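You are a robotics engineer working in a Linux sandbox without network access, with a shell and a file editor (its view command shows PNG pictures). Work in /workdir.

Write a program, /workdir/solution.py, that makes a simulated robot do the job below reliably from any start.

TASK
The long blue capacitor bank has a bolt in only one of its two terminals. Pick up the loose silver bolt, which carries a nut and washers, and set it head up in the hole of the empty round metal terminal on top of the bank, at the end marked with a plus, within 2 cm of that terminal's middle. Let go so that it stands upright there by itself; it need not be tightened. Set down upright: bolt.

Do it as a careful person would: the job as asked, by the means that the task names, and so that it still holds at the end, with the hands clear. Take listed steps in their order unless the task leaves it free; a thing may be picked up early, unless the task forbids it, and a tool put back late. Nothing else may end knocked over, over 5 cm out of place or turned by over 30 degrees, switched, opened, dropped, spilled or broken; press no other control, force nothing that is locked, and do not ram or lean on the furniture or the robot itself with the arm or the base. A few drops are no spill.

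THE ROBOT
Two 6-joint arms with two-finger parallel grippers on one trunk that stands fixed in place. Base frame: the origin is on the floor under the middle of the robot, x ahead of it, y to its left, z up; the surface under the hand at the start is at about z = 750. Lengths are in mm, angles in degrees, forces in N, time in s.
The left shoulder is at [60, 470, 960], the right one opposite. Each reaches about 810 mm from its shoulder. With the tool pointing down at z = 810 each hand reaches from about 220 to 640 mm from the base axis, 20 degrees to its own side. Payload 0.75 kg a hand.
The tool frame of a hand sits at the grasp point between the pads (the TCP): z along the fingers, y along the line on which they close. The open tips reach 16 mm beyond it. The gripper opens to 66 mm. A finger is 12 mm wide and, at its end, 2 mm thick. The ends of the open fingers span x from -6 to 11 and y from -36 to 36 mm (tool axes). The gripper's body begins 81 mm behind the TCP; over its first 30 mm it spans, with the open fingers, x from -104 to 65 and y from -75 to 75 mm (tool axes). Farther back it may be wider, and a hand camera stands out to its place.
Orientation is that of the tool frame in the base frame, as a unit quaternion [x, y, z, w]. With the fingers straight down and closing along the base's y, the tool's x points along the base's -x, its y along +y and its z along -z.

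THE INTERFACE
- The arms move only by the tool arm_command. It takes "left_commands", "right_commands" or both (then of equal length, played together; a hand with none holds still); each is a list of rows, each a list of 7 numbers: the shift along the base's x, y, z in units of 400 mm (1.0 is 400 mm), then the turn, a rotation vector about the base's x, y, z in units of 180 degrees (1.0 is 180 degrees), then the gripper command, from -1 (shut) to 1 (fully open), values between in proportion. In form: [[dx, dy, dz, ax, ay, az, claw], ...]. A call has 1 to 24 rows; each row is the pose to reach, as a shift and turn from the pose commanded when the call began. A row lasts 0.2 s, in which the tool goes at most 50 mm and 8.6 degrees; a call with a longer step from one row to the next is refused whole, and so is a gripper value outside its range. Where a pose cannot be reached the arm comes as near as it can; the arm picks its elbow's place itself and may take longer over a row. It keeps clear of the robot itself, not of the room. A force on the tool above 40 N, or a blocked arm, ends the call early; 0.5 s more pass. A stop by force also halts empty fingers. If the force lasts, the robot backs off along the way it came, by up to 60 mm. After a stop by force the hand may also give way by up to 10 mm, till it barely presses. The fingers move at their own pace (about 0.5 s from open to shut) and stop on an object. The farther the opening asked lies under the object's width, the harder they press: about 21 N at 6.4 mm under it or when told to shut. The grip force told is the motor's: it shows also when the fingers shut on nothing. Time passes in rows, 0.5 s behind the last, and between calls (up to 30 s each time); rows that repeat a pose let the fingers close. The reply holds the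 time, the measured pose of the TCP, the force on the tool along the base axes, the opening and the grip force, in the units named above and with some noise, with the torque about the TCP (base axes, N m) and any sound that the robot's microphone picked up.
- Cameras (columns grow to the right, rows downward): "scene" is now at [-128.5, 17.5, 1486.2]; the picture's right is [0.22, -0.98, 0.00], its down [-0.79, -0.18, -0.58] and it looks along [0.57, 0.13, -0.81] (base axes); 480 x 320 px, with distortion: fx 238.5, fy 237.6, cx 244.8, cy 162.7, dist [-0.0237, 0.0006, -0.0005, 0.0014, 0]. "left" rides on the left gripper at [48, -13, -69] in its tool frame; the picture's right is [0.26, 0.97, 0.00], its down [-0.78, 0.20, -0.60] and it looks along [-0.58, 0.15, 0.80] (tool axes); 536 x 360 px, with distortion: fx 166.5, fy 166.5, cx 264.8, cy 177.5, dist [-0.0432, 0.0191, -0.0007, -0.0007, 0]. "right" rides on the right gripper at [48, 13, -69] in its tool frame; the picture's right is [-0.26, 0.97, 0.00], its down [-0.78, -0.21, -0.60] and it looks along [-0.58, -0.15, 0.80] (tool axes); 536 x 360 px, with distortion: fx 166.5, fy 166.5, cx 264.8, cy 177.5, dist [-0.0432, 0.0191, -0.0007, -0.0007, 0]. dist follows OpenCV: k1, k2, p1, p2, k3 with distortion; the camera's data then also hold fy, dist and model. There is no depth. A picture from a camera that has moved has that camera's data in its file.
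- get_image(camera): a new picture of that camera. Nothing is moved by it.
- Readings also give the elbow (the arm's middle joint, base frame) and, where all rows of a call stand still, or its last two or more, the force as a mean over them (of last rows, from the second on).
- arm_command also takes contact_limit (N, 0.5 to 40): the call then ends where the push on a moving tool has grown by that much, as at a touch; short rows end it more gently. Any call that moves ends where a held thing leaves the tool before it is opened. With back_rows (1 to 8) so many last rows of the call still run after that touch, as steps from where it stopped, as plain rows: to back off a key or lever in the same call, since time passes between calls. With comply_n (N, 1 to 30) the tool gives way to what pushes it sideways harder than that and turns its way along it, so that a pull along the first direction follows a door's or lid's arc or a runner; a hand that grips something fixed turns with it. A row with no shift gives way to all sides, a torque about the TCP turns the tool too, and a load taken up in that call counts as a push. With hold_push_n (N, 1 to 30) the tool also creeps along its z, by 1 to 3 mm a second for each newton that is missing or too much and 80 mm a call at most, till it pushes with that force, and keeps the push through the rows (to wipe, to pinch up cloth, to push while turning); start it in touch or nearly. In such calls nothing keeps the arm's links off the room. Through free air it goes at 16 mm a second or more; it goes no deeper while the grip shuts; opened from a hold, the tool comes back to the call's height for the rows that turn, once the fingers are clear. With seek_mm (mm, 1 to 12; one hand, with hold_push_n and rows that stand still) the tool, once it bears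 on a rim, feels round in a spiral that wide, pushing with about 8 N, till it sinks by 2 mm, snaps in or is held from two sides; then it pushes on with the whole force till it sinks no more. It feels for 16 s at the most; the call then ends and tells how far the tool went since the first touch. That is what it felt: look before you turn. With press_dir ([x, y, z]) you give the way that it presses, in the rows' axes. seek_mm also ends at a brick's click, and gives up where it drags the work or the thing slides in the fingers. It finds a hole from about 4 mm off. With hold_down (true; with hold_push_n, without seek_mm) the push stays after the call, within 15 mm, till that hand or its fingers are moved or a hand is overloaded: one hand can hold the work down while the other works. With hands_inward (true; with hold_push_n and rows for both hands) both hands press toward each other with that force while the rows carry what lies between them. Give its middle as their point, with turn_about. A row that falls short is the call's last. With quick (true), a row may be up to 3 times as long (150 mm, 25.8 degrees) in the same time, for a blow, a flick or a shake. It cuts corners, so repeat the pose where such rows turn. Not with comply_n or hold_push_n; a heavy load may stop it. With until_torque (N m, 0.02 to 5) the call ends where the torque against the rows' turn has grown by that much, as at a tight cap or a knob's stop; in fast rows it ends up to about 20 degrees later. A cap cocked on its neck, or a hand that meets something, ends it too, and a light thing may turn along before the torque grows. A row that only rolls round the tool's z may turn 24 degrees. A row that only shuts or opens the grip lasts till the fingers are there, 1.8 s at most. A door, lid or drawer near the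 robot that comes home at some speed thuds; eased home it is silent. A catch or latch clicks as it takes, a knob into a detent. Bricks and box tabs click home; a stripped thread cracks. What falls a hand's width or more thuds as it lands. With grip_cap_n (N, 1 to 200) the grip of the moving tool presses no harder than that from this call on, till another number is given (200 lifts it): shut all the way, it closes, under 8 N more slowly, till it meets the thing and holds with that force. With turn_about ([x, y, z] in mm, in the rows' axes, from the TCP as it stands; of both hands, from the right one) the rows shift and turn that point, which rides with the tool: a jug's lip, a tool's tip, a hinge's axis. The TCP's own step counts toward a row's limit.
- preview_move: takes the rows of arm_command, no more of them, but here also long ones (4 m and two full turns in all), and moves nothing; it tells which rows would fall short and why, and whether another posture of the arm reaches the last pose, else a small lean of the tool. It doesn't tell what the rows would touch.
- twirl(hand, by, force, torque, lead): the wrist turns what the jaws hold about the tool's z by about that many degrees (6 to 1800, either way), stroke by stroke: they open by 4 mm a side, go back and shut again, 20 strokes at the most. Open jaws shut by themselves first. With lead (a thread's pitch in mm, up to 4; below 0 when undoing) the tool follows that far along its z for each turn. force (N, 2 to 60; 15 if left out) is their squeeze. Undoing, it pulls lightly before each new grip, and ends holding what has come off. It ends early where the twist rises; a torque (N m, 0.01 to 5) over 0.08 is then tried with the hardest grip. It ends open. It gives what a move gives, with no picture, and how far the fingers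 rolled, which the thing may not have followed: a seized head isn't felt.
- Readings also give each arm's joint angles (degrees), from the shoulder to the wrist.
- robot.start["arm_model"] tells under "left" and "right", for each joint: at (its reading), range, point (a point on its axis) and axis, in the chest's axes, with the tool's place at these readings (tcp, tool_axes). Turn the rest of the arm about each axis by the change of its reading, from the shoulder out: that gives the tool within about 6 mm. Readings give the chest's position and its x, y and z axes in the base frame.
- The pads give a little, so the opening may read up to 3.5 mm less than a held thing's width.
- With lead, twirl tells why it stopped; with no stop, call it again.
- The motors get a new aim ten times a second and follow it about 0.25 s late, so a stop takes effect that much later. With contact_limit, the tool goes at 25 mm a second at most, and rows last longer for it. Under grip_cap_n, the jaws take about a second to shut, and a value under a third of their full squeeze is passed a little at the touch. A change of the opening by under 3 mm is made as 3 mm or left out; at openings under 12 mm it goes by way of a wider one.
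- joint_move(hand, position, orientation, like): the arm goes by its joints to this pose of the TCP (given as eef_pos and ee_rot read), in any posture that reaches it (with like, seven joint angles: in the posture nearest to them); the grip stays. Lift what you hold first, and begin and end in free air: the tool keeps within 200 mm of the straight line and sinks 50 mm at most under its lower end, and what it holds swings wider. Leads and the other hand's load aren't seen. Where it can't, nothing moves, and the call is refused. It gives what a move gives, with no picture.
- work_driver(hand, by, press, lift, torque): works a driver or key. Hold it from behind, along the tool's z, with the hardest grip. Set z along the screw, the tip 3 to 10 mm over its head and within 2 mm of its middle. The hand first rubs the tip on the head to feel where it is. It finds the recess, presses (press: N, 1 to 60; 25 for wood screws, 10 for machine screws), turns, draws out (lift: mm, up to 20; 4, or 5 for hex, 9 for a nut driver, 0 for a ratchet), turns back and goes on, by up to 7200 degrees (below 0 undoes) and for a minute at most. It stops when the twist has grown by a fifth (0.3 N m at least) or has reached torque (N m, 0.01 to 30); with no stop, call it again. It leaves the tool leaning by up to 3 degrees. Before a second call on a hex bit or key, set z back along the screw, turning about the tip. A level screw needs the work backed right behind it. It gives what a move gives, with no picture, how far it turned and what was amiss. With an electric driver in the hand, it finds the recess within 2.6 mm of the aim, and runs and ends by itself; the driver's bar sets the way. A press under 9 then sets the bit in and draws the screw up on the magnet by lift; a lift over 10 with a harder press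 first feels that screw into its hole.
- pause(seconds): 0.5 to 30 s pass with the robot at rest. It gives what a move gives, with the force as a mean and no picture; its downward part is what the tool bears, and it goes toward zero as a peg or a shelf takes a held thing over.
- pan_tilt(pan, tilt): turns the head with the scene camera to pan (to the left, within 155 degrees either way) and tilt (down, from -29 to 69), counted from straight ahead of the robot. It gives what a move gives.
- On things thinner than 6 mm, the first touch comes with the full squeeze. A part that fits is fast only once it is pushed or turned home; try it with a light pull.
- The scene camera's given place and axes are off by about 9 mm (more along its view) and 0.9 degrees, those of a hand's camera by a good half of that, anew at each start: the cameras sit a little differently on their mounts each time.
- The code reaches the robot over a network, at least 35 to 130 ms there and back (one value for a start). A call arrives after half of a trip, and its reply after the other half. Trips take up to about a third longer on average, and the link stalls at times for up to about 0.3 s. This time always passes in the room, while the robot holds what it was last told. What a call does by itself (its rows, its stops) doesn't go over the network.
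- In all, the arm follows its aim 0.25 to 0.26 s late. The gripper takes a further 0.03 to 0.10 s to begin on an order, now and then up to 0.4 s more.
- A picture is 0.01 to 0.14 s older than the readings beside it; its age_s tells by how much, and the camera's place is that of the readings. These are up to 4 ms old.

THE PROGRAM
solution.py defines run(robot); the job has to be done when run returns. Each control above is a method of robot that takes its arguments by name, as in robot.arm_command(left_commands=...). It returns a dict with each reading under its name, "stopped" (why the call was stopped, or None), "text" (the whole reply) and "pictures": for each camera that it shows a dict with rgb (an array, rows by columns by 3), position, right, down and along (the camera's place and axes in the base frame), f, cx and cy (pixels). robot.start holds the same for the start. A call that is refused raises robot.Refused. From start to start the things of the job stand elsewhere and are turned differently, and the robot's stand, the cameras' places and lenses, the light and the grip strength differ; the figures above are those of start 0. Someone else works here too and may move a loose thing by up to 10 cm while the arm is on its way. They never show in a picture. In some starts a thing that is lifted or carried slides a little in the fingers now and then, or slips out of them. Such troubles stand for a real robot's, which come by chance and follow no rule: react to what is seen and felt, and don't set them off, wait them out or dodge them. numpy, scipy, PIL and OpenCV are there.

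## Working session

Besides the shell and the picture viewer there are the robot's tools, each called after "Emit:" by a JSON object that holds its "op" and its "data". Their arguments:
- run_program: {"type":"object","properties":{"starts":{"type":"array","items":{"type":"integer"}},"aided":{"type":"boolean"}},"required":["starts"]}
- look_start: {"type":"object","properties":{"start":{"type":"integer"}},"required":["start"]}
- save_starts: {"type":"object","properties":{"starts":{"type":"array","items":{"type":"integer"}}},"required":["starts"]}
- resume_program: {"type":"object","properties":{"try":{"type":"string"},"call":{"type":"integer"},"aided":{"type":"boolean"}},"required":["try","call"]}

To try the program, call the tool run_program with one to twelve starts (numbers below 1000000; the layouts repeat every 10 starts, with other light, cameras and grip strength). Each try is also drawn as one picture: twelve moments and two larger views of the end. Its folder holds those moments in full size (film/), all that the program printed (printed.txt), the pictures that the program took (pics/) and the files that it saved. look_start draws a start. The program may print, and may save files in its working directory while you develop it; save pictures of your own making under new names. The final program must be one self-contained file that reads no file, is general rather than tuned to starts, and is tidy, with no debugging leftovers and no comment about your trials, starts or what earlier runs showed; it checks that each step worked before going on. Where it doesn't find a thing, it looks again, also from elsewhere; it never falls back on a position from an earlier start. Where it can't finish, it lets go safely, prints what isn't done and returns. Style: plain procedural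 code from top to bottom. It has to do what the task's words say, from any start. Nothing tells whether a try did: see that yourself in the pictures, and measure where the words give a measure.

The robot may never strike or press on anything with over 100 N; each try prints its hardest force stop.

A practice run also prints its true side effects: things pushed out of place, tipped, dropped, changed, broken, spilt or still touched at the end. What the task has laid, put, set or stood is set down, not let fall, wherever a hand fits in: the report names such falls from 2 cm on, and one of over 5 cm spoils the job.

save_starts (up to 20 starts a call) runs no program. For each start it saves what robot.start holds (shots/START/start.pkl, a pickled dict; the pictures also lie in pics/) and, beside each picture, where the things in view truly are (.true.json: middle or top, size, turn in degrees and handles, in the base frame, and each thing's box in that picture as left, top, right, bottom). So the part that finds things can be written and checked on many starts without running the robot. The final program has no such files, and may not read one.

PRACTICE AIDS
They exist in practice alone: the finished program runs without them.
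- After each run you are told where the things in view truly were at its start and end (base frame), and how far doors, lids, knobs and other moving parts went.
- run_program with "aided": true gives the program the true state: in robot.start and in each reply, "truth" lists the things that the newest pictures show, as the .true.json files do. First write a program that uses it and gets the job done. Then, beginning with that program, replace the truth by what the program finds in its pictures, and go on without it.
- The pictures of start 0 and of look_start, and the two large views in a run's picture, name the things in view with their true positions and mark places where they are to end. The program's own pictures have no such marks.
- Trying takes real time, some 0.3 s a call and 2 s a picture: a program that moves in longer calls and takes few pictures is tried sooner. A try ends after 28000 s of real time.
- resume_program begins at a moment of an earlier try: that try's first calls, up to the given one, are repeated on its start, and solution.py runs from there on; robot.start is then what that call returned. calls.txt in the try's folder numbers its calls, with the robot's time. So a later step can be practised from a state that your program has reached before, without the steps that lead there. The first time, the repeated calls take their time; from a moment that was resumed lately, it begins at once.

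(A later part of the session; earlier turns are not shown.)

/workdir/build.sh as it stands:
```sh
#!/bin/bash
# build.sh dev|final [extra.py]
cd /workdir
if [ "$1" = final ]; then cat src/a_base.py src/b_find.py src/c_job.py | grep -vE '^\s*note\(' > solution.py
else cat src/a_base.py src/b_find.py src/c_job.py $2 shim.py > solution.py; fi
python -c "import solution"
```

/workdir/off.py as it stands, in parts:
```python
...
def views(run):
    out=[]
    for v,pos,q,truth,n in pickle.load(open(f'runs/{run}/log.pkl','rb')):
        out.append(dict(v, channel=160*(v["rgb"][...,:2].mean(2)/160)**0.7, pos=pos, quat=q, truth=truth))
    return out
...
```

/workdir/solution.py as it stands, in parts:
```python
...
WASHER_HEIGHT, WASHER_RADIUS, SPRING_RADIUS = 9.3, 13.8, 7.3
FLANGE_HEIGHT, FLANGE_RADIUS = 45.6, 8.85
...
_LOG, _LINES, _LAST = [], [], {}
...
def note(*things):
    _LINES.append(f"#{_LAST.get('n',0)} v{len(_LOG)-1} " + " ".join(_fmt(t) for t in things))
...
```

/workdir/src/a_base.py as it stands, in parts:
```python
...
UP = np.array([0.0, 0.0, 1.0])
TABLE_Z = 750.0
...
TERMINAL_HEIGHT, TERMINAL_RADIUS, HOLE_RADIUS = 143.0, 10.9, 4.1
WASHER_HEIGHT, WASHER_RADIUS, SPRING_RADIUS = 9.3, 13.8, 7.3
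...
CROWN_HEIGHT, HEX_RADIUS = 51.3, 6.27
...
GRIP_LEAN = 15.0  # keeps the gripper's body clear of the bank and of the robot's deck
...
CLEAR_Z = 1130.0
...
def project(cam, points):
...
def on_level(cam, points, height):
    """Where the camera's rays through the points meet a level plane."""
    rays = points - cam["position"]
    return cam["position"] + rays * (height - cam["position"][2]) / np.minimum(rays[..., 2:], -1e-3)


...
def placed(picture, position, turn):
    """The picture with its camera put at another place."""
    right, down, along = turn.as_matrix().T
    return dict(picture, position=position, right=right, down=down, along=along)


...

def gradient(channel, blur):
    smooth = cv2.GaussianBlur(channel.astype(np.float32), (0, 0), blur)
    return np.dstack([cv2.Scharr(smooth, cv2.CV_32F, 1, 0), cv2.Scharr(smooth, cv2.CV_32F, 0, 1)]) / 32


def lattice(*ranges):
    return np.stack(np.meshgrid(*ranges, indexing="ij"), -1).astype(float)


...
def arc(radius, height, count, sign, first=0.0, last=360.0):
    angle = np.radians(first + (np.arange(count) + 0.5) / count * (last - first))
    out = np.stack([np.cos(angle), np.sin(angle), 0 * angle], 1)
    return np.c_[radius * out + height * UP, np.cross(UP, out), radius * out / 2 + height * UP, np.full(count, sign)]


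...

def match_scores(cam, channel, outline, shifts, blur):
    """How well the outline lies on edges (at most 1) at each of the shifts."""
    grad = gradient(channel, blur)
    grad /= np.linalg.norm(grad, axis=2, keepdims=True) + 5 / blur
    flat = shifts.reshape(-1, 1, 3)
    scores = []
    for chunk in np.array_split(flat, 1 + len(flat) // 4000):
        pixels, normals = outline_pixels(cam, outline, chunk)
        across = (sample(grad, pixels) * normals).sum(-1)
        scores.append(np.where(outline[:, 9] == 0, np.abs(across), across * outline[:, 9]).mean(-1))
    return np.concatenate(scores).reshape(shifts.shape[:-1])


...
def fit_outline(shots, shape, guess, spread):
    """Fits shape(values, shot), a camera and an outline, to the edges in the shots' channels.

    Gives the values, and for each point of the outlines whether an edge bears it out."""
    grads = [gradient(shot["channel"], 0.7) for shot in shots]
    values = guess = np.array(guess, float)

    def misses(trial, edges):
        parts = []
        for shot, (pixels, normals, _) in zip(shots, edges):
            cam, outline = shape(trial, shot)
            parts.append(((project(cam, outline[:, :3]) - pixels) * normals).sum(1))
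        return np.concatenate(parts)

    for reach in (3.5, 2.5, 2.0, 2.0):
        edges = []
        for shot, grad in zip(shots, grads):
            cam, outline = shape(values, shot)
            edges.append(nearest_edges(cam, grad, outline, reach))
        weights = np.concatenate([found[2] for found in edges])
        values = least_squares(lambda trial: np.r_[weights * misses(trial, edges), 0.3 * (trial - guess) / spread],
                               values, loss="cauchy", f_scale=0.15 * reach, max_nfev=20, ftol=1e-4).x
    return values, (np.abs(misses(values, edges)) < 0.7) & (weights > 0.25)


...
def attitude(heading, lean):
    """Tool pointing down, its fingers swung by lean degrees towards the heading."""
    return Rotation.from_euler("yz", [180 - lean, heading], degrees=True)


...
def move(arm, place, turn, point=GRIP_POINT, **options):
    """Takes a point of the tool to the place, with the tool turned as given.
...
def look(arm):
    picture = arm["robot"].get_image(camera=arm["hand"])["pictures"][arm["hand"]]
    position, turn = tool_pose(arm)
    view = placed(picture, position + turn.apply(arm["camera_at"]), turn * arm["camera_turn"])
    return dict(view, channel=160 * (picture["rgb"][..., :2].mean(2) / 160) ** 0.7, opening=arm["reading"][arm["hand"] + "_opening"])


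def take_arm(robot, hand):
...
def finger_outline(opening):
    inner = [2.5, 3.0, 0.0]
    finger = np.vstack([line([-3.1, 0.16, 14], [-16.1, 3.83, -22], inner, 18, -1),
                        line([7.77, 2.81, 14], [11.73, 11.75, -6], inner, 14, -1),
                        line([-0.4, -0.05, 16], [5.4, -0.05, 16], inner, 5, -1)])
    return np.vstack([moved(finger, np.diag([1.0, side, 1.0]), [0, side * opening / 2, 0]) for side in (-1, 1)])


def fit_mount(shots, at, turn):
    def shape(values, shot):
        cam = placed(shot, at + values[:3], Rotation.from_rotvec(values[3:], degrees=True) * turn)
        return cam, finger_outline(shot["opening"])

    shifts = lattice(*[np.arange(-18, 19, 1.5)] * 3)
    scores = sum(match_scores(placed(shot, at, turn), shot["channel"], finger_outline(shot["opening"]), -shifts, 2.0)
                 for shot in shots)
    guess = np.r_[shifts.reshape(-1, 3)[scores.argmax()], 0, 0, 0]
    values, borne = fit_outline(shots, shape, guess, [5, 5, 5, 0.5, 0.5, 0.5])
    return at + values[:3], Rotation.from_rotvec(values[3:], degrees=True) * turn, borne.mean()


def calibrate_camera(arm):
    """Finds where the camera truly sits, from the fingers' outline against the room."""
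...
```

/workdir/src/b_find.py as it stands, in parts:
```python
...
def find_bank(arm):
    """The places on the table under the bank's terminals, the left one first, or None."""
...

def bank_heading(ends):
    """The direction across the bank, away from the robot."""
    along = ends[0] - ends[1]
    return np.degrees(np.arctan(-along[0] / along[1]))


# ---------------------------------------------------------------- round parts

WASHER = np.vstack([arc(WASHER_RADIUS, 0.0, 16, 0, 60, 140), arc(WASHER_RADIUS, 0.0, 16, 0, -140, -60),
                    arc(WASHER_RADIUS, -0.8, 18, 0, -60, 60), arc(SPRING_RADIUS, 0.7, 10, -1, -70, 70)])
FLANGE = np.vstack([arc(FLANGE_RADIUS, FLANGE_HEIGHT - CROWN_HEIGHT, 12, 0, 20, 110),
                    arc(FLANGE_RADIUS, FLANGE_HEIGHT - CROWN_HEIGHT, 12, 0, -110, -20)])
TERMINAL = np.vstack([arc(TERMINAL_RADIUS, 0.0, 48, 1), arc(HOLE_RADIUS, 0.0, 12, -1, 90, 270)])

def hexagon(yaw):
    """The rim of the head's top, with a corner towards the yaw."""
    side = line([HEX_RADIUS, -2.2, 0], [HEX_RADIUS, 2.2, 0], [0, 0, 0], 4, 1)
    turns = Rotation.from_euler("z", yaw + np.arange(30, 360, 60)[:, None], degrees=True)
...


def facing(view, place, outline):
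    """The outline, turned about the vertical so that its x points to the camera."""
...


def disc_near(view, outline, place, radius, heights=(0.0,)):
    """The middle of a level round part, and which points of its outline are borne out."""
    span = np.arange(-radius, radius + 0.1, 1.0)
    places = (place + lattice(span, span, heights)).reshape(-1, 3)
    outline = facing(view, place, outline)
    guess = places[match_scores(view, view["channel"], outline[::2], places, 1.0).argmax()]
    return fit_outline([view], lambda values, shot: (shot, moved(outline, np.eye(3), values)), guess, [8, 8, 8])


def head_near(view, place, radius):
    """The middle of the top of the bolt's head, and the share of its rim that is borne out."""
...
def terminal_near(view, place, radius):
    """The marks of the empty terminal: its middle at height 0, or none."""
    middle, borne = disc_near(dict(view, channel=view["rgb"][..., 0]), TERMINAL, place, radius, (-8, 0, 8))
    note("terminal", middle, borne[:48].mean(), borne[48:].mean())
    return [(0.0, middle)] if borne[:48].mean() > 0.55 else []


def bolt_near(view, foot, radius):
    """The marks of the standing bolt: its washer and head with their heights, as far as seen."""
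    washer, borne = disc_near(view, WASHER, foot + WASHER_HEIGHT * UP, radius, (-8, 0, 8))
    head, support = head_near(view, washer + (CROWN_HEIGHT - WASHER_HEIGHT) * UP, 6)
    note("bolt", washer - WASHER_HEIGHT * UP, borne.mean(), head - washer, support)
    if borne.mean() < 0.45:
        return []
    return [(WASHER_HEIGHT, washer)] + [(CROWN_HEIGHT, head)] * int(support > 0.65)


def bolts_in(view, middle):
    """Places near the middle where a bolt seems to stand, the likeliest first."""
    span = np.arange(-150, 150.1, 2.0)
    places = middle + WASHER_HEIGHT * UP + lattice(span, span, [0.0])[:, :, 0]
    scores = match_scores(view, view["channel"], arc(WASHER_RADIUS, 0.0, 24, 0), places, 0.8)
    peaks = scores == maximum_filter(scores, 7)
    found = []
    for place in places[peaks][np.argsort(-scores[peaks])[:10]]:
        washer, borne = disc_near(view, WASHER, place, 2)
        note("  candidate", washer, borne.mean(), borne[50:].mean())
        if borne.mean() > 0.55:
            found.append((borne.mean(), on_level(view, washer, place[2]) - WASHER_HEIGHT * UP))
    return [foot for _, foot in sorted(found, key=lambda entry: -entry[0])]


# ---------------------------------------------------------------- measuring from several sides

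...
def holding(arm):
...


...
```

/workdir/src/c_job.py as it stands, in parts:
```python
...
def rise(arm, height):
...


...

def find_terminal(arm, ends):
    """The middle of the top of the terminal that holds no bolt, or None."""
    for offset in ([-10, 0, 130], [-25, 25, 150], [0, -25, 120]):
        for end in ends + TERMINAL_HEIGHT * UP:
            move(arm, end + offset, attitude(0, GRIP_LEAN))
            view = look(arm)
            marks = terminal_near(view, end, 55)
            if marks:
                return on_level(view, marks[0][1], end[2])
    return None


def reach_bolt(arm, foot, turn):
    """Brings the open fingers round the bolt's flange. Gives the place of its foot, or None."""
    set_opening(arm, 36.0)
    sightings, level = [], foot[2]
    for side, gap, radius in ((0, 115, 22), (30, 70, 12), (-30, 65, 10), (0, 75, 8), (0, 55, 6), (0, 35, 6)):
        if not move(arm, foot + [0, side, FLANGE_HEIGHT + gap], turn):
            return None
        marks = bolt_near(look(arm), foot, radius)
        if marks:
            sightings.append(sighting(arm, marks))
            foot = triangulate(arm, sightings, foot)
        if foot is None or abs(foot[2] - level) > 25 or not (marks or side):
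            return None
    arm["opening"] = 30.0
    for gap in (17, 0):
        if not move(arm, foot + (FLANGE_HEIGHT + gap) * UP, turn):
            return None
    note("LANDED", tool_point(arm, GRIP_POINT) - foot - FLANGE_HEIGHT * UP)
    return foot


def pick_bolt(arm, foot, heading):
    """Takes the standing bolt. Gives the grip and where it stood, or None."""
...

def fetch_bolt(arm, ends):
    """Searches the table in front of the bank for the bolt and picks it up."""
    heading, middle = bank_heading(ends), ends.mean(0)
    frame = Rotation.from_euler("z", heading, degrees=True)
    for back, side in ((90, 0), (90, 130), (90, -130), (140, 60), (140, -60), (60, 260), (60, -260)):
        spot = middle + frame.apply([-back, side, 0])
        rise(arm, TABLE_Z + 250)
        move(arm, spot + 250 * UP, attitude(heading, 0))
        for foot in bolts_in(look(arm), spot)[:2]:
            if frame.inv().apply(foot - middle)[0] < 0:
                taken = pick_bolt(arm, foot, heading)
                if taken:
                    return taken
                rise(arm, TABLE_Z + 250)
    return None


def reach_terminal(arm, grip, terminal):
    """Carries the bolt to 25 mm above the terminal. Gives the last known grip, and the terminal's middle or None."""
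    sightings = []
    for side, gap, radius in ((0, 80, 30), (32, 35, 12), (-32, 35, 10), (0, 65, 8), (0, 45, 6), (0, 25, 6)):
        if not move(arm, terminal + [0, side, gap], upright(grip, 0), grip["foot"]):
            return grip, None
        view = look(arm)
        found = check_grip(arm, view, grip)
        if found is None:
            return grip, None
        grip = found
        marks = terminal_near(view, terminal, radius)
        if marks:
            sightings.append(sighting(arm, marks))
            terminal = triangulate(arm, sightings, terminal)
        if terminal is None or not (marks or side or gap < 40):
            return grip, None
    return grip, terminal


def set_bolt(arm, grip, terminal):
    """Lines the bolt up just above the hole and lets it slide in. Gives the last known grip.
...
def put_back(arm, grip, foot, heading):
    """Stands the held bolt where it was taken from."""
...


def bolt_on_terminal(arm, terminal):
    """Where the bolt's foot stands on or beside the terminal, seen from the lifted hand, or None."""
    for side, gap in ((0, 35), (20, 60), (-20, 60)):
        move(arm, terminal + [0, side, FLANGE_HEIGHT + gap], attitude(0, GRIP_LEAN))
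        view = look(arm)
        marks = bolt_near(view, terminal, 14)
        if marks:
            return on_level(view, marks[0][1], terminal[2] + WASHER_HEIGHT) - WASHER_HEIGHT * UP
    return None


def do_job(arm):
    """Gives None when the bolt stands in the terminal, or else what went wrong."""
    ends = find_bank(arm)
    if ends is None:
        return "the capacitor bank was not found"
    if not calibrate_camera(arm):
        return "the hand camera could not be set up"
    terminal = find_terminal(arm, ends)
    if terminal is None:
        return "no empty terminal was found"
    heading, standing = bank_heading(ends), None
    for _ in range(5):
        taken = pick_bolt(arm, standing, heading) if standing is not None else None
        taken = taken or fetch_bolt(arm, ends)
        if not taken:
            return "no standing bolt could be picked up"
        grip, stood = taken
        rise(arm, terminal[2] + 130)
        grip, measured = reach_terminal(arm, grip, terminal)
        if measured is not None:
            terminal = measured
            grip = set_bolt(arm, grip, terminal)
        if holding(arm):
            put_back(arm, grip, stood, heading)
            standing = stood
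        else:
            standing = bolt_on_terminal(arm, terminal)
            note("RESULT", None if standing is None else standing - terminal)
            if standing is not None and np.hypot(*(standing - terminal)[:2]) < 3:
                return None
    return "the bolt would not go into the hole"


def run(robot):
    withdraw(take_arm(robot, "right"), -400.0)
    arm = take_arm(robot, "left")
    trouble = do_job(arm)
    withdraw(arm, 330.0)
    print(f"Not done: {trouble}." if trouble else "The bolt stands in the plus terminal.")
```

View /tmp/see.png

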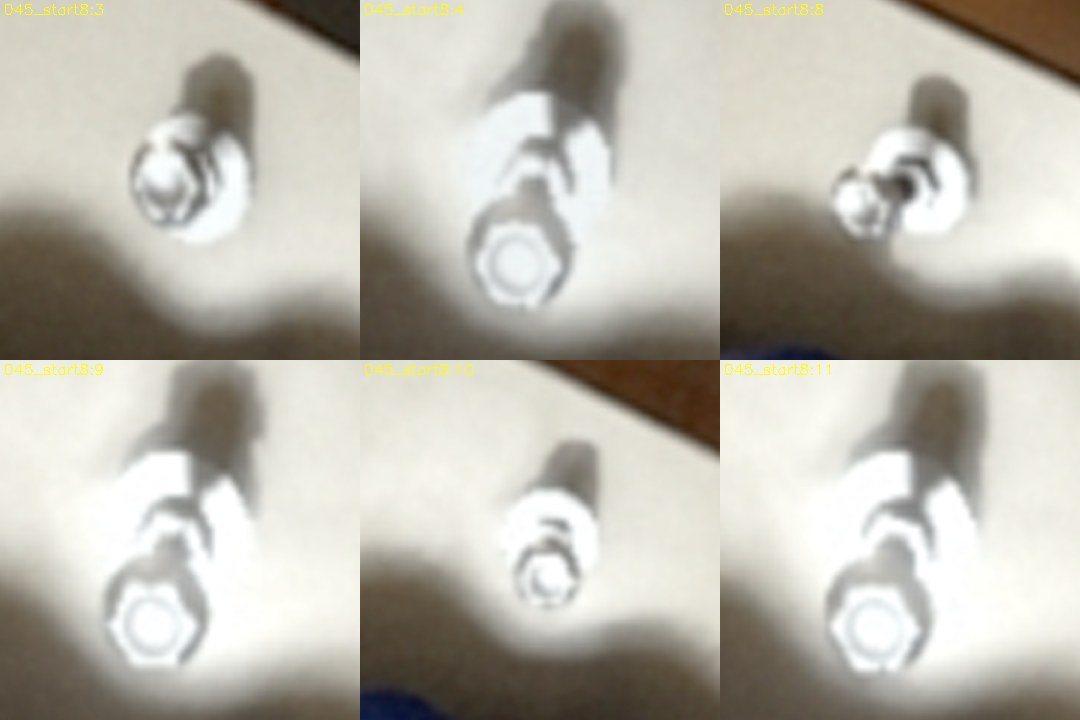

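```bash
cd /workdir && cp -r src src_v1 && python - <<'E'
import re
a=open('src/a_base.py').read()
a=a.replace('''def gradient(channel, blur):
    smooth = cv2.GaussianBlur(channel.astype(np.float32), (0, 0), blur)
    return np.dstack([cv2.Scharr(smooth, cv2.CV_32F, 1, 0), cv2.Scharr(smooth, cv2.CV_32F, 0, 1)]) / 32
''','''def gradient(picture, blur):
    """At each pixel, the gradient of the colour that changes most there."""
    smooth = cv2.GaussianBlur(160 * (picture["rgb"].astype(np.float32) / 160) ** 0.7, (0, 0), blur)
    grads = np.stack([cv2.Scharr(smooth, cv2.CV_32F, 1, 0), cv2.Scharr(smooth, cv2.CV_32F, 0, 1)], -1) / 32
    strongest = (grads ** 2).sum(-1, keepdims=True).argmax(2)[:, :, None]
    return np.take_along_axis(grads, strongest, 2)[:, :, 0]
''')
a=a.replace('def match_scores(cam, channel, outline','def match_scores(cam, outline').replace('grad = gradient(channel, blur)','grad = gradient(cam, blur)')
a=a.replace('gradient(shot["channel"], 0.7)','gradient(shot, 0.7)').replace("to the edges in the shots' channels.","to the edges in the shots.")
a=a.replace('return dict(view, channel=160 * (picture["rgb"][..., :2].mean(2) / 160) ** 0.7, opening=','return dict(view, opening=')
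a=a.replace('''sum(match_scores(placed(shot, at, turn), shot["channel"], finger_outline(shot["opening"]), -shifts, 2.0)
                 for shot in shots)''','''sum(match_scores(placed(shot, at, turn), finger_outline(shot["opening"]), -shifts, 2.0) for shot in shots)''')
open('src/a_base.py','w').write(a)
b=open('src/b_find.py').read()
b=b.replace('view, view["channel"], ','view, ').replace('dict(view, channel=view["rgb"][..., 0])','view')
b=b.replace('''np.array([match_scores(view, np.vstack([hexagon(yaw), flange[::2]]), places, 0.8)
                       for yaw in yaws])''','''np.array([match_scores(view, np.vstack([hexagon(yaw), flange[::2]]), places, 0.8) for yaw in yaws])''')
old=b[b.index('def bolt_near'):b.index('def bolts_in')]
new='''def bolt_scores(view, foot, radius, heights):
    """Places round the foot, and how well the washer and the head of a bolt standing on each match the view."""
    span = np.arange(-radius, radius + 0.1, 1.0)
    places = foot + lattice(span, span, heights)
    washer = match_scores(view, facing(view, foot, WASHER)[::2], places + WASHER_HEIGHT * UP, 1.0)
    head = match_scores(view, facing(view, foot, HEAD), places + CROWN_HEIGHT * UP, 0.8)
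    return places, washer + maximum_filter(head, (7, 7, 1))


def bolt_near(view, foot, radius):
    """The marks of the standing bolt: its washer and head with their heights, as far as seen."""
    places, scores = bolt_scores(view, foot, radius, (-8, 0, 8))
    foot = places.reshape(-1, 3)[scores.argmax()]
    washer, borne = disc_near(view, WASHER, foot + WASHER_HEIGHT * UP, 2)
    head, support = head_near(view, foot + CROWN_HEIGHT * UP, 6)
    note("bolt", washer - WASHER_HEIGHT * UP, borne.mean(), head - washer, support, scores.max())
    return [(WASHER_HEIGHT, washer)] * int(borne.mean() > 0.5) + [(CROWN_HEIGHT, head)] * int(support > 0.65)


'''
b=b.replace(old,new)
b=b.replace('TERMINAL = np.vstack','HEAD = np.vstack([arc(HEX_RADIUS + 0.35, 0.0, 18, 1), FLANGE[::2]])\nTERMINAL = np.vstack')
open('src/b_find.py','w').write(b)
E
./build.sh dev
cat > t_bolt.py <<'E'
import solution as S, off, numpy as np, re, sys, glob, time
def parse(run,tag):
    for l in open(f'runs/{run}/notes.txt'):
        p=l.split()
        if len(p)>2 and p[2]==tag: yield int(p[1][1:]), [float(x) for x in re.findall(r'-?\d+\.?\d*',' '.join(p[3:]))]
if __name__=='__main__':
  rng=np.random.default_rng(0)
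  for run in sys.argv[1:]:
    V=off.views(run); print(run)
    for i,x in parse(run,'bolt'):
        v=V[i]; foot=S.on_level(v,np.array(x[:3])+[0,0,9.3],759.3 if x[2]<820 else 902.3)-[0,0,9.3]
        S.bolt_near(v,foot+np.r_[rng.uniform(-6,6,2),0],12)
        y=[float(t) for t in re.findall(r'-?\d+\.?\d*',S._LINES[-1].split('bolt')[1])]
        d=np.linalg.norm(S.project(v,np.array(x[:3])+[0,0,9.3])-S.project(v,np.array(y[:3])+[0,0,9.3]))
        dh=np.linalg.norm(S.project(v,np.array(x[:3])+[0,0,9.3]+x[4:7])-S.project(v,np.array(y[:3])+[0,0,9.3]+y[4:7]))
        print(f' {i}: w {x[3]:.2f}>{y[3]:.2f} d{d:.1f} h {x[7]:.2f}>{y[7]:.2f} d{dh:.1f} s{y[8]:.2f}',end=' |')
    print()
E
time python t_bolt.py 045_start8 044_start0 044_start2 045_start3 045_start5 045_start7 045_start9
```

```text
045_start8
 4: w 0.38>0.72 d18.9 h 0.00>0.92 d20.2 s0.85 | 6: w 0.38>0.43 d0.2 h 0.00>0.00 d0.5 s0.72 | 9: w 0.32>0.53 d19.1 h 0.00>0.92 d20.8 s1.10 | 11: w 0.28>0.58 d17.9 h 0.00>0.96 d20.6 s1.10 |
044_start0
 4: w 0.92>0.93 d0.1 h 0.88>0.88 d0.1 s1.40 | 5: w 0.97>0.97 d0.0 h 1.00>1.00 d0.0 s1.40 | 6: w 0.75>0.80 d0.0 h 0.83>0.92 d0.1 s1.30 | 7: w 0.78>0.80 d0.1 h 0.88>0.92 d0.1 s1.40 | 8: w 0.88>0.87 d0.0 h 0.88>0.96 d0.1 s1.40 | 9: w 0.85>0.83 d0.1 h 0.88>0.88 d0.1 s1.40 | 18: w 0.85>0.83 d0.1 h 0.00>0.00 d0.4 s1.20 |
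044_start2
 4: w 0.82>0.85 d0.0 h 1.00>1.00 d0.2 s1.40 | 5: w 0.70>0.82 d0.1 h 1.00>1.00 d0.1 s1.30 | 6: w 0.85>0.85 d0.1 h 0.00>0.00 d0.1 s1.10 | 7: w 0.88>0.88 d0.1 h 1.00>1.00 d0.1 s1.50 | 8: w 0.97>0.98 d0.1 h 1.00>1.00 d0.0 s1.40 | 9: w 0.87>0.92 d0.1 h 0.96>0.96 d0.1 s1.50 | 18: w 0.95>0.95 d0.1 h 0.00>0.00 d0.1 s1.20 |
045_start3
 4: w 0.83>0.85 d0.0 h 0.83>0.88 d0.1 s1.20 | 5: w 0.78>0.83 d0.1 h 1.00>1.00 d0.1 s1.40 | 6: w 0.95>0.95 d0.0 h 1.00>1.00 d0.0 s1.40 | 7: w 0.70>0.90 d0.1 h 1.00>1.00 d0.0 s1.40 | 8: w 0.92>0.92 d0.0 h 0.83>0.83 d0.1 s1.30 | 9: w 0.80>0.82 d0.0 h 0.00>0.00 d0.1 s0.99 | 18: w 0.92>0.92 d0.1 h 0.00>0.00 d1.1 s1.20 |
045_start5
 4: w 0.83>0.88 d0.2 h 0.71>0.75 d0.2 s1.20 | 5: w 0.72>0.77 d0.2 h 1.00>1.00 d0.1 s1.30 | 6: w 0.98>0.97 d0.2 h 0.79>0.79 d0.2 s1.40 | 7: w 0.80>0.78 d0.1 h 1.00>1.00 d0.1 s1.20 | 8: w 0.87>0.98 d0.1 h 0.96>0.96 d0.2 s1.30 | 9: w 0.92>0.93 d0.0 h 0.00>0.00 d0.2 s0.99 | 18: w 0.92>0.90 d0.1 h 0.00>0.00 d0.2 s1.30 |
045_start7
 4: w 0.87>0.88 d0.0 h 0.83>0.88 d0.0 s1.30 | 5: w 0.98>0.97 d0.1 h 1.00>1.00 d0.1 s1.50 | 6: w 1.00>1.00 d0.1 h 0.92>0.92 d0.0 s1.40 | 7: w 0.97>0.98 d0.1 h 1.00>1.00 d0.1 s1.50 | 8: w 1.00>1.00 d0.1 h 1.00>1.00 d0.1 s1.50 | 9: w 1.00>1.00 d0.0 h 0.00>0.54 d0.2 s1.30 | 19: w 0.98>0.97 d0.1 h 0.00>0.00 d0.1 s1.20 |
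045_start9
 4: w 0.88>0.88 d0.0 h 1.00>1.00 d0.0 s1.40 | 5: w 0.97>0.97 d0.1 h 1.00>1.00 d0.2 s1.40 | 6: w 0.93>0.95 d0.1 h 0.00>0.62 d0.1 s1.30 | 7: w 0.93>0.95 d0.1 h 1.00>1.00 d0.0 s1.50 | 8: w 0.95>0.93 d0.1 h 1.00>1.00 d0.1 s1.50 | 9: w 0.95>0.97 d0.1 h 0.83>0.88 d0.1 s1.40 | 18: w 0.93>0.93 d0.0 h 0.00>0.00 d0.2 s1.20 |
real	0m12.595s
user	0m12.639s
sys	0m0.160s
```

```bash
cd /workdir && cat > t_survey.py <<'E'
import solution as S, off, numpy as np, re, sys
from t_bolt import parse
from solution import *
TRUE={0:(248,105),1:(302,-20),2:(302,42),3:(304,30),4:(237,-12),5:(340,-26),6:(237,-31),7:(236,2),8:(302,-24),9:(250,110)}
BANK={0:(335,49),4:(335,49),6:(335,49),7:(335,49),1:(385,49),2:(385,49),8:(385,49),3:(385,99),5:(435,49),9:(335,99)}
def survey(view, middle):
    span = np.arange(-150, 150.1, 1.5)
    places = middle + lattice(span, span, [0.0])[:, :, 0]
    washer = match_scores(view, arc(WASHER_RADIUS, WASHER_HEIGHT, 24, 0), places, 0.8)
    head = match_scores(view, np.vstack([arc(HEX_RADIUS + 0.35, CROWN_HEIGHT, 12, 1), arc(FLANGE_RADIUS, FLANGE_HEIGHT, 12, 0)]), places, 0.8)
    scores = washer + maximum_filter(head, 5)
    peaks = scores == maximum_filter(scores, 15)
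    o=np.argsort(-scores[peaks])[:12]
    return places[peaks][o], scores[peaks][o], washer[peaks][o]
for run in sys.argv[1:]:
    V=off.views(run); k=int(run.split('start')[1])%10
    for i in sorted({i for i,x in parse(run,'candidate')}):
        v=V[i]; P,s,w=survey(v,np.r_[v['pos'][:2],750])
        across=(P[:,:2]-BANK[k])@[0.99,0.139]
        ok=across<-42
        P,s,w=P[ok],s[ok],w[ok]
        d=np.hypot(*(P[:,:2]-TRUE[k]).T)
        print(run,i,'true',[(round(s[j],2),round(w[j],2),round(d[j])) for j in range(len(s)) if d[j]<25][:2],'false',[(round(s[j],2),round(w[j],2)) for j in range(len(s)) if d[j]>=25][:2], 'off',np.round(v['pos'][:2]-TRUE[k]))
E
python t_survey.py 044_start{0,1,2} 045_start{3,4,5,6,7,8,9} | sed 's/np.float64//g; s/np.float32//g; s/[()]//g'
```

```text
044_start0 3 true [1.11, 0.65, 16, 0.8, 0.46, 24] false [] off [ -8. -66.]
044_start1 3 true [1.05, 0.59, 3] false [] off [-6. 91.]
044_start2 3 true [1.21, 0.65, 15] false [] off [-2. 11.]
045_start3 3 true [1.07, 0.61, 24] false [0.82, 0.46] off [-6. 58.]
045_start4 3 true [1.02, 0.67, 20] false [0.75, 0.36] off [25. 51.]
045_start5 3 true [0.95, 0.58, 5, 0.82, 0.41, 22] false [0.85, 0.43] off [15. 68.]
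045_start6 3 true [0.89, 0.59, 5, 0.79, 0.4, 22] false [] off [23. 86.]
045_start7 3 true [0.9, 0.61, 10, 0.76, 0.39, 25] false [] off [ 0. 28.]
045_start8 3 true [0.88, 0.46, 11] false [0.82, 0.46] off [23. 59.]
045_start8 5 true [] false [] off [  3. 187.]
045_start8 7 true [1.0, 0.66, 10] false [] off [56. 13.]
045_start8 8 true [1.21, 0.62, 9] false [0.74, 0.37, 0.67, 0.3] off [-39. 112.]
045_start8 10 true [0.93, 0.53, 21, 0.9, 0.52, 9] false [0.83, 0.38, 0.74, 0.38] off [-19.  -6.]
045_start8 12 true [] false [0.89, 0.44] off [ 15. 320.]
045_start8 13 true [0.93, 0.58, 10] false [] off [58. 28.]
045_start9 3 true [1.26, 0.68, 18] false [] off [ -0. -22.]
```

```bash
cd /workdir && cat > t_survey.py <<'E'
import solution as S, off, numpy as np, re, sys
from t_bolt import parse
from solution import *
TRUE={0:(248,105),1:(302,-20),2:(302,42),3:(304,30),4:(237,-12),5:(340,-26),6:(237,-31),7:(236,2),8:(302,-24),9:(250,110)}
BANK={0:(335,49),4:(335,49),6:(335,49),7:(335,49),1:(385,49),2:(385,49),8:(385,49),3:(385,99),5:(435,49),9:(335,99)}
def survey(view, middle,k):
    span = np.arange(-150, 150.1, 1.5)
    places = middle + lattice(span, span, [0.0])[:, :, 0]
    washer = match_scores(view, arc(WASHER_RADIUS, WASHER_HEIGHT, 24, 0), places, 0.8)
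    head = match_scores(view, np.vstack([arc(HEX_RADIUS + 0.35, CROWN_HEIGHT, 12, 1), arc(FLANGE_RADIUS, FLANGE_HEIGHT, 12, 0)]), places, 0.8)
    scores = washer + maximum_filter(head, 5)
    scores*= (places[...,:2]-BANK[k])@[0.99,0.139]<-40
    peaks = scores == maximum_filter(scores, 15)
    o=np.argsort(-scores[peaks])[:6]
    out=[]
    for p,s in zip(places[peaks][o], scores[peaks][o]):
        bolt_near(view,p,2)
        y=[float(t) for t in re.findall(r'-?\d+\.?\d*',S._LINES[-1].split('bolt')[1])]
        out.append((round(np.hypot(*(p[:2]-TRUE[k]))),round(s,2),y[3],y[7],y[8]))
    return out
for run in sys.argv[1:]:
    V=off.views(run); k=int(run.split('start')[1])%10
    for i in sorted({i for i,x in parse(run,'candidate')}):
        v=V[i]; o=survey(v,np.r_[v['pos'][:2],750],k)
        print(run[4:],i,' | '.join('d%d s%.2f w%.2f h%.2f %.2f'%t for t in o[:1]+sorted(o[1:],key=lambda t:-t[2]-t[3])[:2]))
E
python t_survey.py 044_start{0,1,2} 045_start{3,4,5,6,7,8,9}
```

```text
start0 3 d16 s1.11 w0.88 h0.00 1.10 | d24 s0.80 w0.50 h0.00 0.89 | d20 s0.78 w0.30 h0.00 0.67
start1 3 d3 s1.05 w0.92 h0.75 1.20 | d201 s0.61 w0.37 h0.00 0.68 | d244 s0.69 w0.32 h0.00 0.66
start2 3 d15 s1.21 w0.82 h0.79 1.30 | d149 s0.67 w0.37 h0.00 0.70 | d154 s0.60 w0.30 h0.00 0.56
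start3 3 d24 s1.07 w0.93 h0.83 1.20 | d28 s0.82 w0.53 h0.00 0.73 | d190 s0.67 w0.38 h0.00 0.65
start4 3 d20 s1.02 w0.85 h0.00 1.00 | d116 s0.68 w0.35 h0.00 0.60 | d43 s0.71 w0.33 h0.00 0.54
start5 3 d5 s0.95 w0.82 h0.00 0.99 | d105 s0.70 w0.27 h0.33 0.78 | d22 s0.82 w0.43 h0.00 0.91
start6 3 d5 s0.89 w0.82 h0.00 1.00 | d163 s0.67 w0.32 h0.00 0.56 | d228 s0.62 w0.27 h0.00 0.62
start7 3 d10 s0.90 w0.92 h0.00 0.98 | d137 s0.68 w0.47 h0.00 0.58 | d25 s0.76 w0.40 h0.00 0.76
start8 3 d11 s0.88 w0.43 h0.00 0.84 | d206 s0.70 w0.42 h0.00 0.71 | d26 s0.75 w0.40 h0.00 0.85
start8 5 d271 s0.79 w0.35 h0.00 0.78 | d354 s0.67 w0.35 h0.00 0.65 | d37 s0.67 w0.28 h0.00 0.61
start8 7 d10 s1.00 w0.58 h0.00 0.86 | d22 s0.88 w0.37 h0.00 0.72 | d86 s0.71 w0.35 h0.00 0.65
start8 8 d9 s1.21 w0.98 h0.92 1.30 | d232 s0.67 w0.42 h0.00 0.63 | d281 s0.59 w0.42 h0.00 0.58
start8 10 d21 s0.93 w0.45 h0.00 0.72 | d9 s0.90 w0.77 h0.00 1.00 | d156 s0.83 w0.32 h0.42 0.90
start8 12 d422 s0.89 w0.32 h0.62 0.72 | d457 s0.80 w0.52 h0.00 0.85 | d441 s0.82 w0.45 h0.00 0.72
start8 13 d10 s0.93 w0.73 h0.00 1.00 | d30 s0.75 w0.45 h0.00 0.60 | d106 s0.66 w0.33 h0.00 0.71
start9 3 d18 s1.26 w0.87 h0.83 1.30 | d36 s0.77 w0.45 h0.00 0.88 | d43 s0.75 w0.37 h0.00 0.73
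```

```bash
cd /workdir && python - <<'E'
b=open('src/b_find.py').read()
old=b[b.index('def bolt_scores'):b.index('# ---------------------------------------------------------------- measuring')]
new='''def bolt_near(view, foot, radius):
    """The marks of the standing bolt: its washer and head with their heights, as far as seen."""
    span = np.arange(-radius, radius + 0.1, 1.0)
    places = foot + lattice(span, span, [-8, 0, 8])
    scores = match_scores(view, facing(view, foot, WASHER)[::2], places + WASHER_HEIGHT * UP, 1.0)
    scores += maximum_filter(match_scores(view, facing(view, foot, HEAD), places + CROWN_HEIGHT * UP, 0.8), (7, 7, 1))
    foot = places.reshape(-1, 3)[scores.argmax()]
    washer, borne = disc_near(view, WASHER, foot + WASHER_HEIGHT * UP, 2)
    head, support = head_near(view, foot + CROWN_HEIGHT * UP, 6)
    note("bolt", washer - WASHER_HEIGHT * UP, borne.mean(), head - washer, support, scores.max())
    return [(WASHER_HEIGHT, washer)] * int(borne.mean() > 0.55) + [(CROWN_HEIGHT, head)] * int(support > 0.65)


def bolts_in(view, places):
    """Those of a grid of places on which a bolt seems to stand, the likeliest first."""
    head = np.vstack([arc(HEX_RADIUS + 0.35, CROWN_HEIGHT, 12, 1), arc(FLANGE_RADIUS, FLANGE_HEIGHT, 12, 0)])
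    scores = match_scores(view, arc(WASHER_RADIUS, WASHER_HEIGHT, 24, 0), places, 0.8)
    scores += maximum_filter(match_scores(view, head, places, 0.8), 5)
    peaks = (scores == maximum_filter(scores, 31)) & (scores > 0.78)
    note("candidate", places[peaks], scores[peaks])
    return places[peaks][np.argsort(-scores[peaks])]


'''
b=b.replace(old,new)
old=b[b.index('def bank_heading'):b.index('# ---------------------------------------------------------------- round')]
new='''def bank_heading(ends):
    """The direction across the bank, away from the robot."""
    along = ends[0] - ends[1]
    return np.degrees(np.arctan(-along[0] / along[1]))


def before_bank(ends, offsets):
    """Places on the table, given across and along the bank from its middle."""
    return ends.mean(0) + offsets @ Rotation.from_euler("z", bank_heading(ends), degrees=True).as_matrix().T


'''
b=b.replace(old,new)
open('src/b_find.py','w').write(b)

c=open('src/c_job.py').read()
old=c[c.index('def find_terminal'):c.index('def reach_bolt')]
new='''def find_terminal(arm):
    """The middle of the top of the terminal that holds no bolt, and the bank's ends, or None."""
    ends = find_bank(arm)
    if ends is None:
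        return None
    for offset in ([-10, 0, 130], [-25, 25, 150], [0, -25, 120]):
        for end in ends + TERMINAL_HEIGHT * UP:
            move(arm, end + offset, attitude(0, GRIP_LEAN))
            view = look(arm)
            marks = terminal_near(view, end, 55)
            if marks:
                terminal = on_level(view, marks[0][1], end[2])
                return terminal, ends + terminal - end
    return None


'''
c=c.replace(old,new)
old=c[c.index('def fetch_bolt'):c.index('def reach_terminal')]
new='''def fetch_bolt(arm, ends):
    """Searches the table in front of the bank for the bolt and picks it up."""
    heading = bank_heading(ends)
    places = before_bank(ends, lattice(np.arange(-220, -40, 1.5), np.arange(-220, 220, 1.5), [0])[:, :, 0])
    for back, side in ((90, 0), (140, 60), (90, -130), (90, 130), (140, -60), (60, 30)):
        rise(arm, TABLE_Z + 250)
        move(arm, before_bank(ends, np.array([-back, side, 250])), attitude(heading, 0))
        for foot in bolts_in(look(arm), places)[:2]:
            taken = pick_bolt(arm, foot, heading)
            if taken:
                return taken
            rise(arm, TABLE_Z + 250)
    return None


'''
c=c.replace(old,new)
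old=c[c.index('def do_job'):c.index('def run(')]
new='''def do_job(arm):
    """Gives None when the bolt stands in the terminal, or else what went wrong."""
    if not calibrate_camera(arm):
        return "the hand camera could not be set up"
    terminal = standing = None
    for _ in range(5):
        if terminal is None:
            found = find_terminal(arm)
            if found is None:
                return "no bank with an empty terminal was found"
            terminal, ends = found
        taken = pick_bolt(arm, standing, bank_heading(ends)) if standing is not None else None
        taken = taken or fetch_bolt(arm, ends)
        if not taken:
            return "no standing bolt could be picked up"
        grip, stood = taken
        rise(arm, terminal[2] + 130)
        grip, measured = reach_terminal(arm, grip, terminal)
        if measured is not None:
            terminal = measured
            grip = set_bolt(arm, grip, terminal)
        if holding(arm):
            put_back(arm, grip, stood, bank_heading(ends))
            terminal, standing = measured, stood
        else:
            standing = bolt_on_terminal(arm, terminal)
            note("RESULT", None if standing is None else standing - terminal)
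            if standing is not None and np.hypot(*(standing - terminal)[:2]) < 3:
                return None
    return "the bolt would not go into the hole"


'''
c=c.replace(old,new)
c=c.replace('''    arm = take_arm(robot, "left")
    trouble''','''    arm = take_arm(robot, "left")
    rise(arm, CLEAR_Z)
    trouble''')
c=c.replace('''            return on_level(view, marks[0][1], terminal[2] + WASHER_HEIGHT) - WASHER_HEIGHT * UP''','''            height, point = marks[0]
            return on_level(view, point, terminal[2] + height) - height * UP''')
open('src/c_job.py','w').write(c)
E
./build.sh dev
cat > sm.py <<'E'
import sys,re,glob,os
for run in sorted(glob.glob(f'runs/{sys.argv[1]}_start*'),key=lambda r:int(r.split('start')[1])):
    L=[l.split(' ',2) for l in open(run+'/notes.txt') if l.startswith('#')]
    L=[l[2].strip() for l in L]
    num=lambda s:[float(x) for x in re.findall(r'-?\d+\.?\d*',s)]
    g=lambda t:[num(l) for l in L if l.startswith(t)]
    op=[x[-1] for x in g('held')]; ops=[op[i] for i in range(len(op)) if i==0 or abs(op[i]-op[i-1])>0.15]
    bad=[l[:70] for l in L if l.startswith(('STOP','TEXT'))]
    T=[x for x in g('truth') if len(x)>=8]
    print(run.split('start')[1],'mnt',[x[-1] for x in g('mount')],'surv',len(g('candidate')),'bolt',len(g('bolt')),'minw %.2f'%min([x[3] for x in g('bolt')]+[9]),
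      'tri %.1f'%max([x[-1] for x in g('triang')]+[0]),'grip',[x[2:] for x in g('GRIP')],'open',ops,'minh %.2f'%min([x[5] for x in g('held')]+[9]),'hov',len(g('HOVER')),'res',[x[:2] for x in g('RESULT')],bad or '',open(run+'/printed.txt').read().strip()[:12])
E
```

```text
(no output)
```

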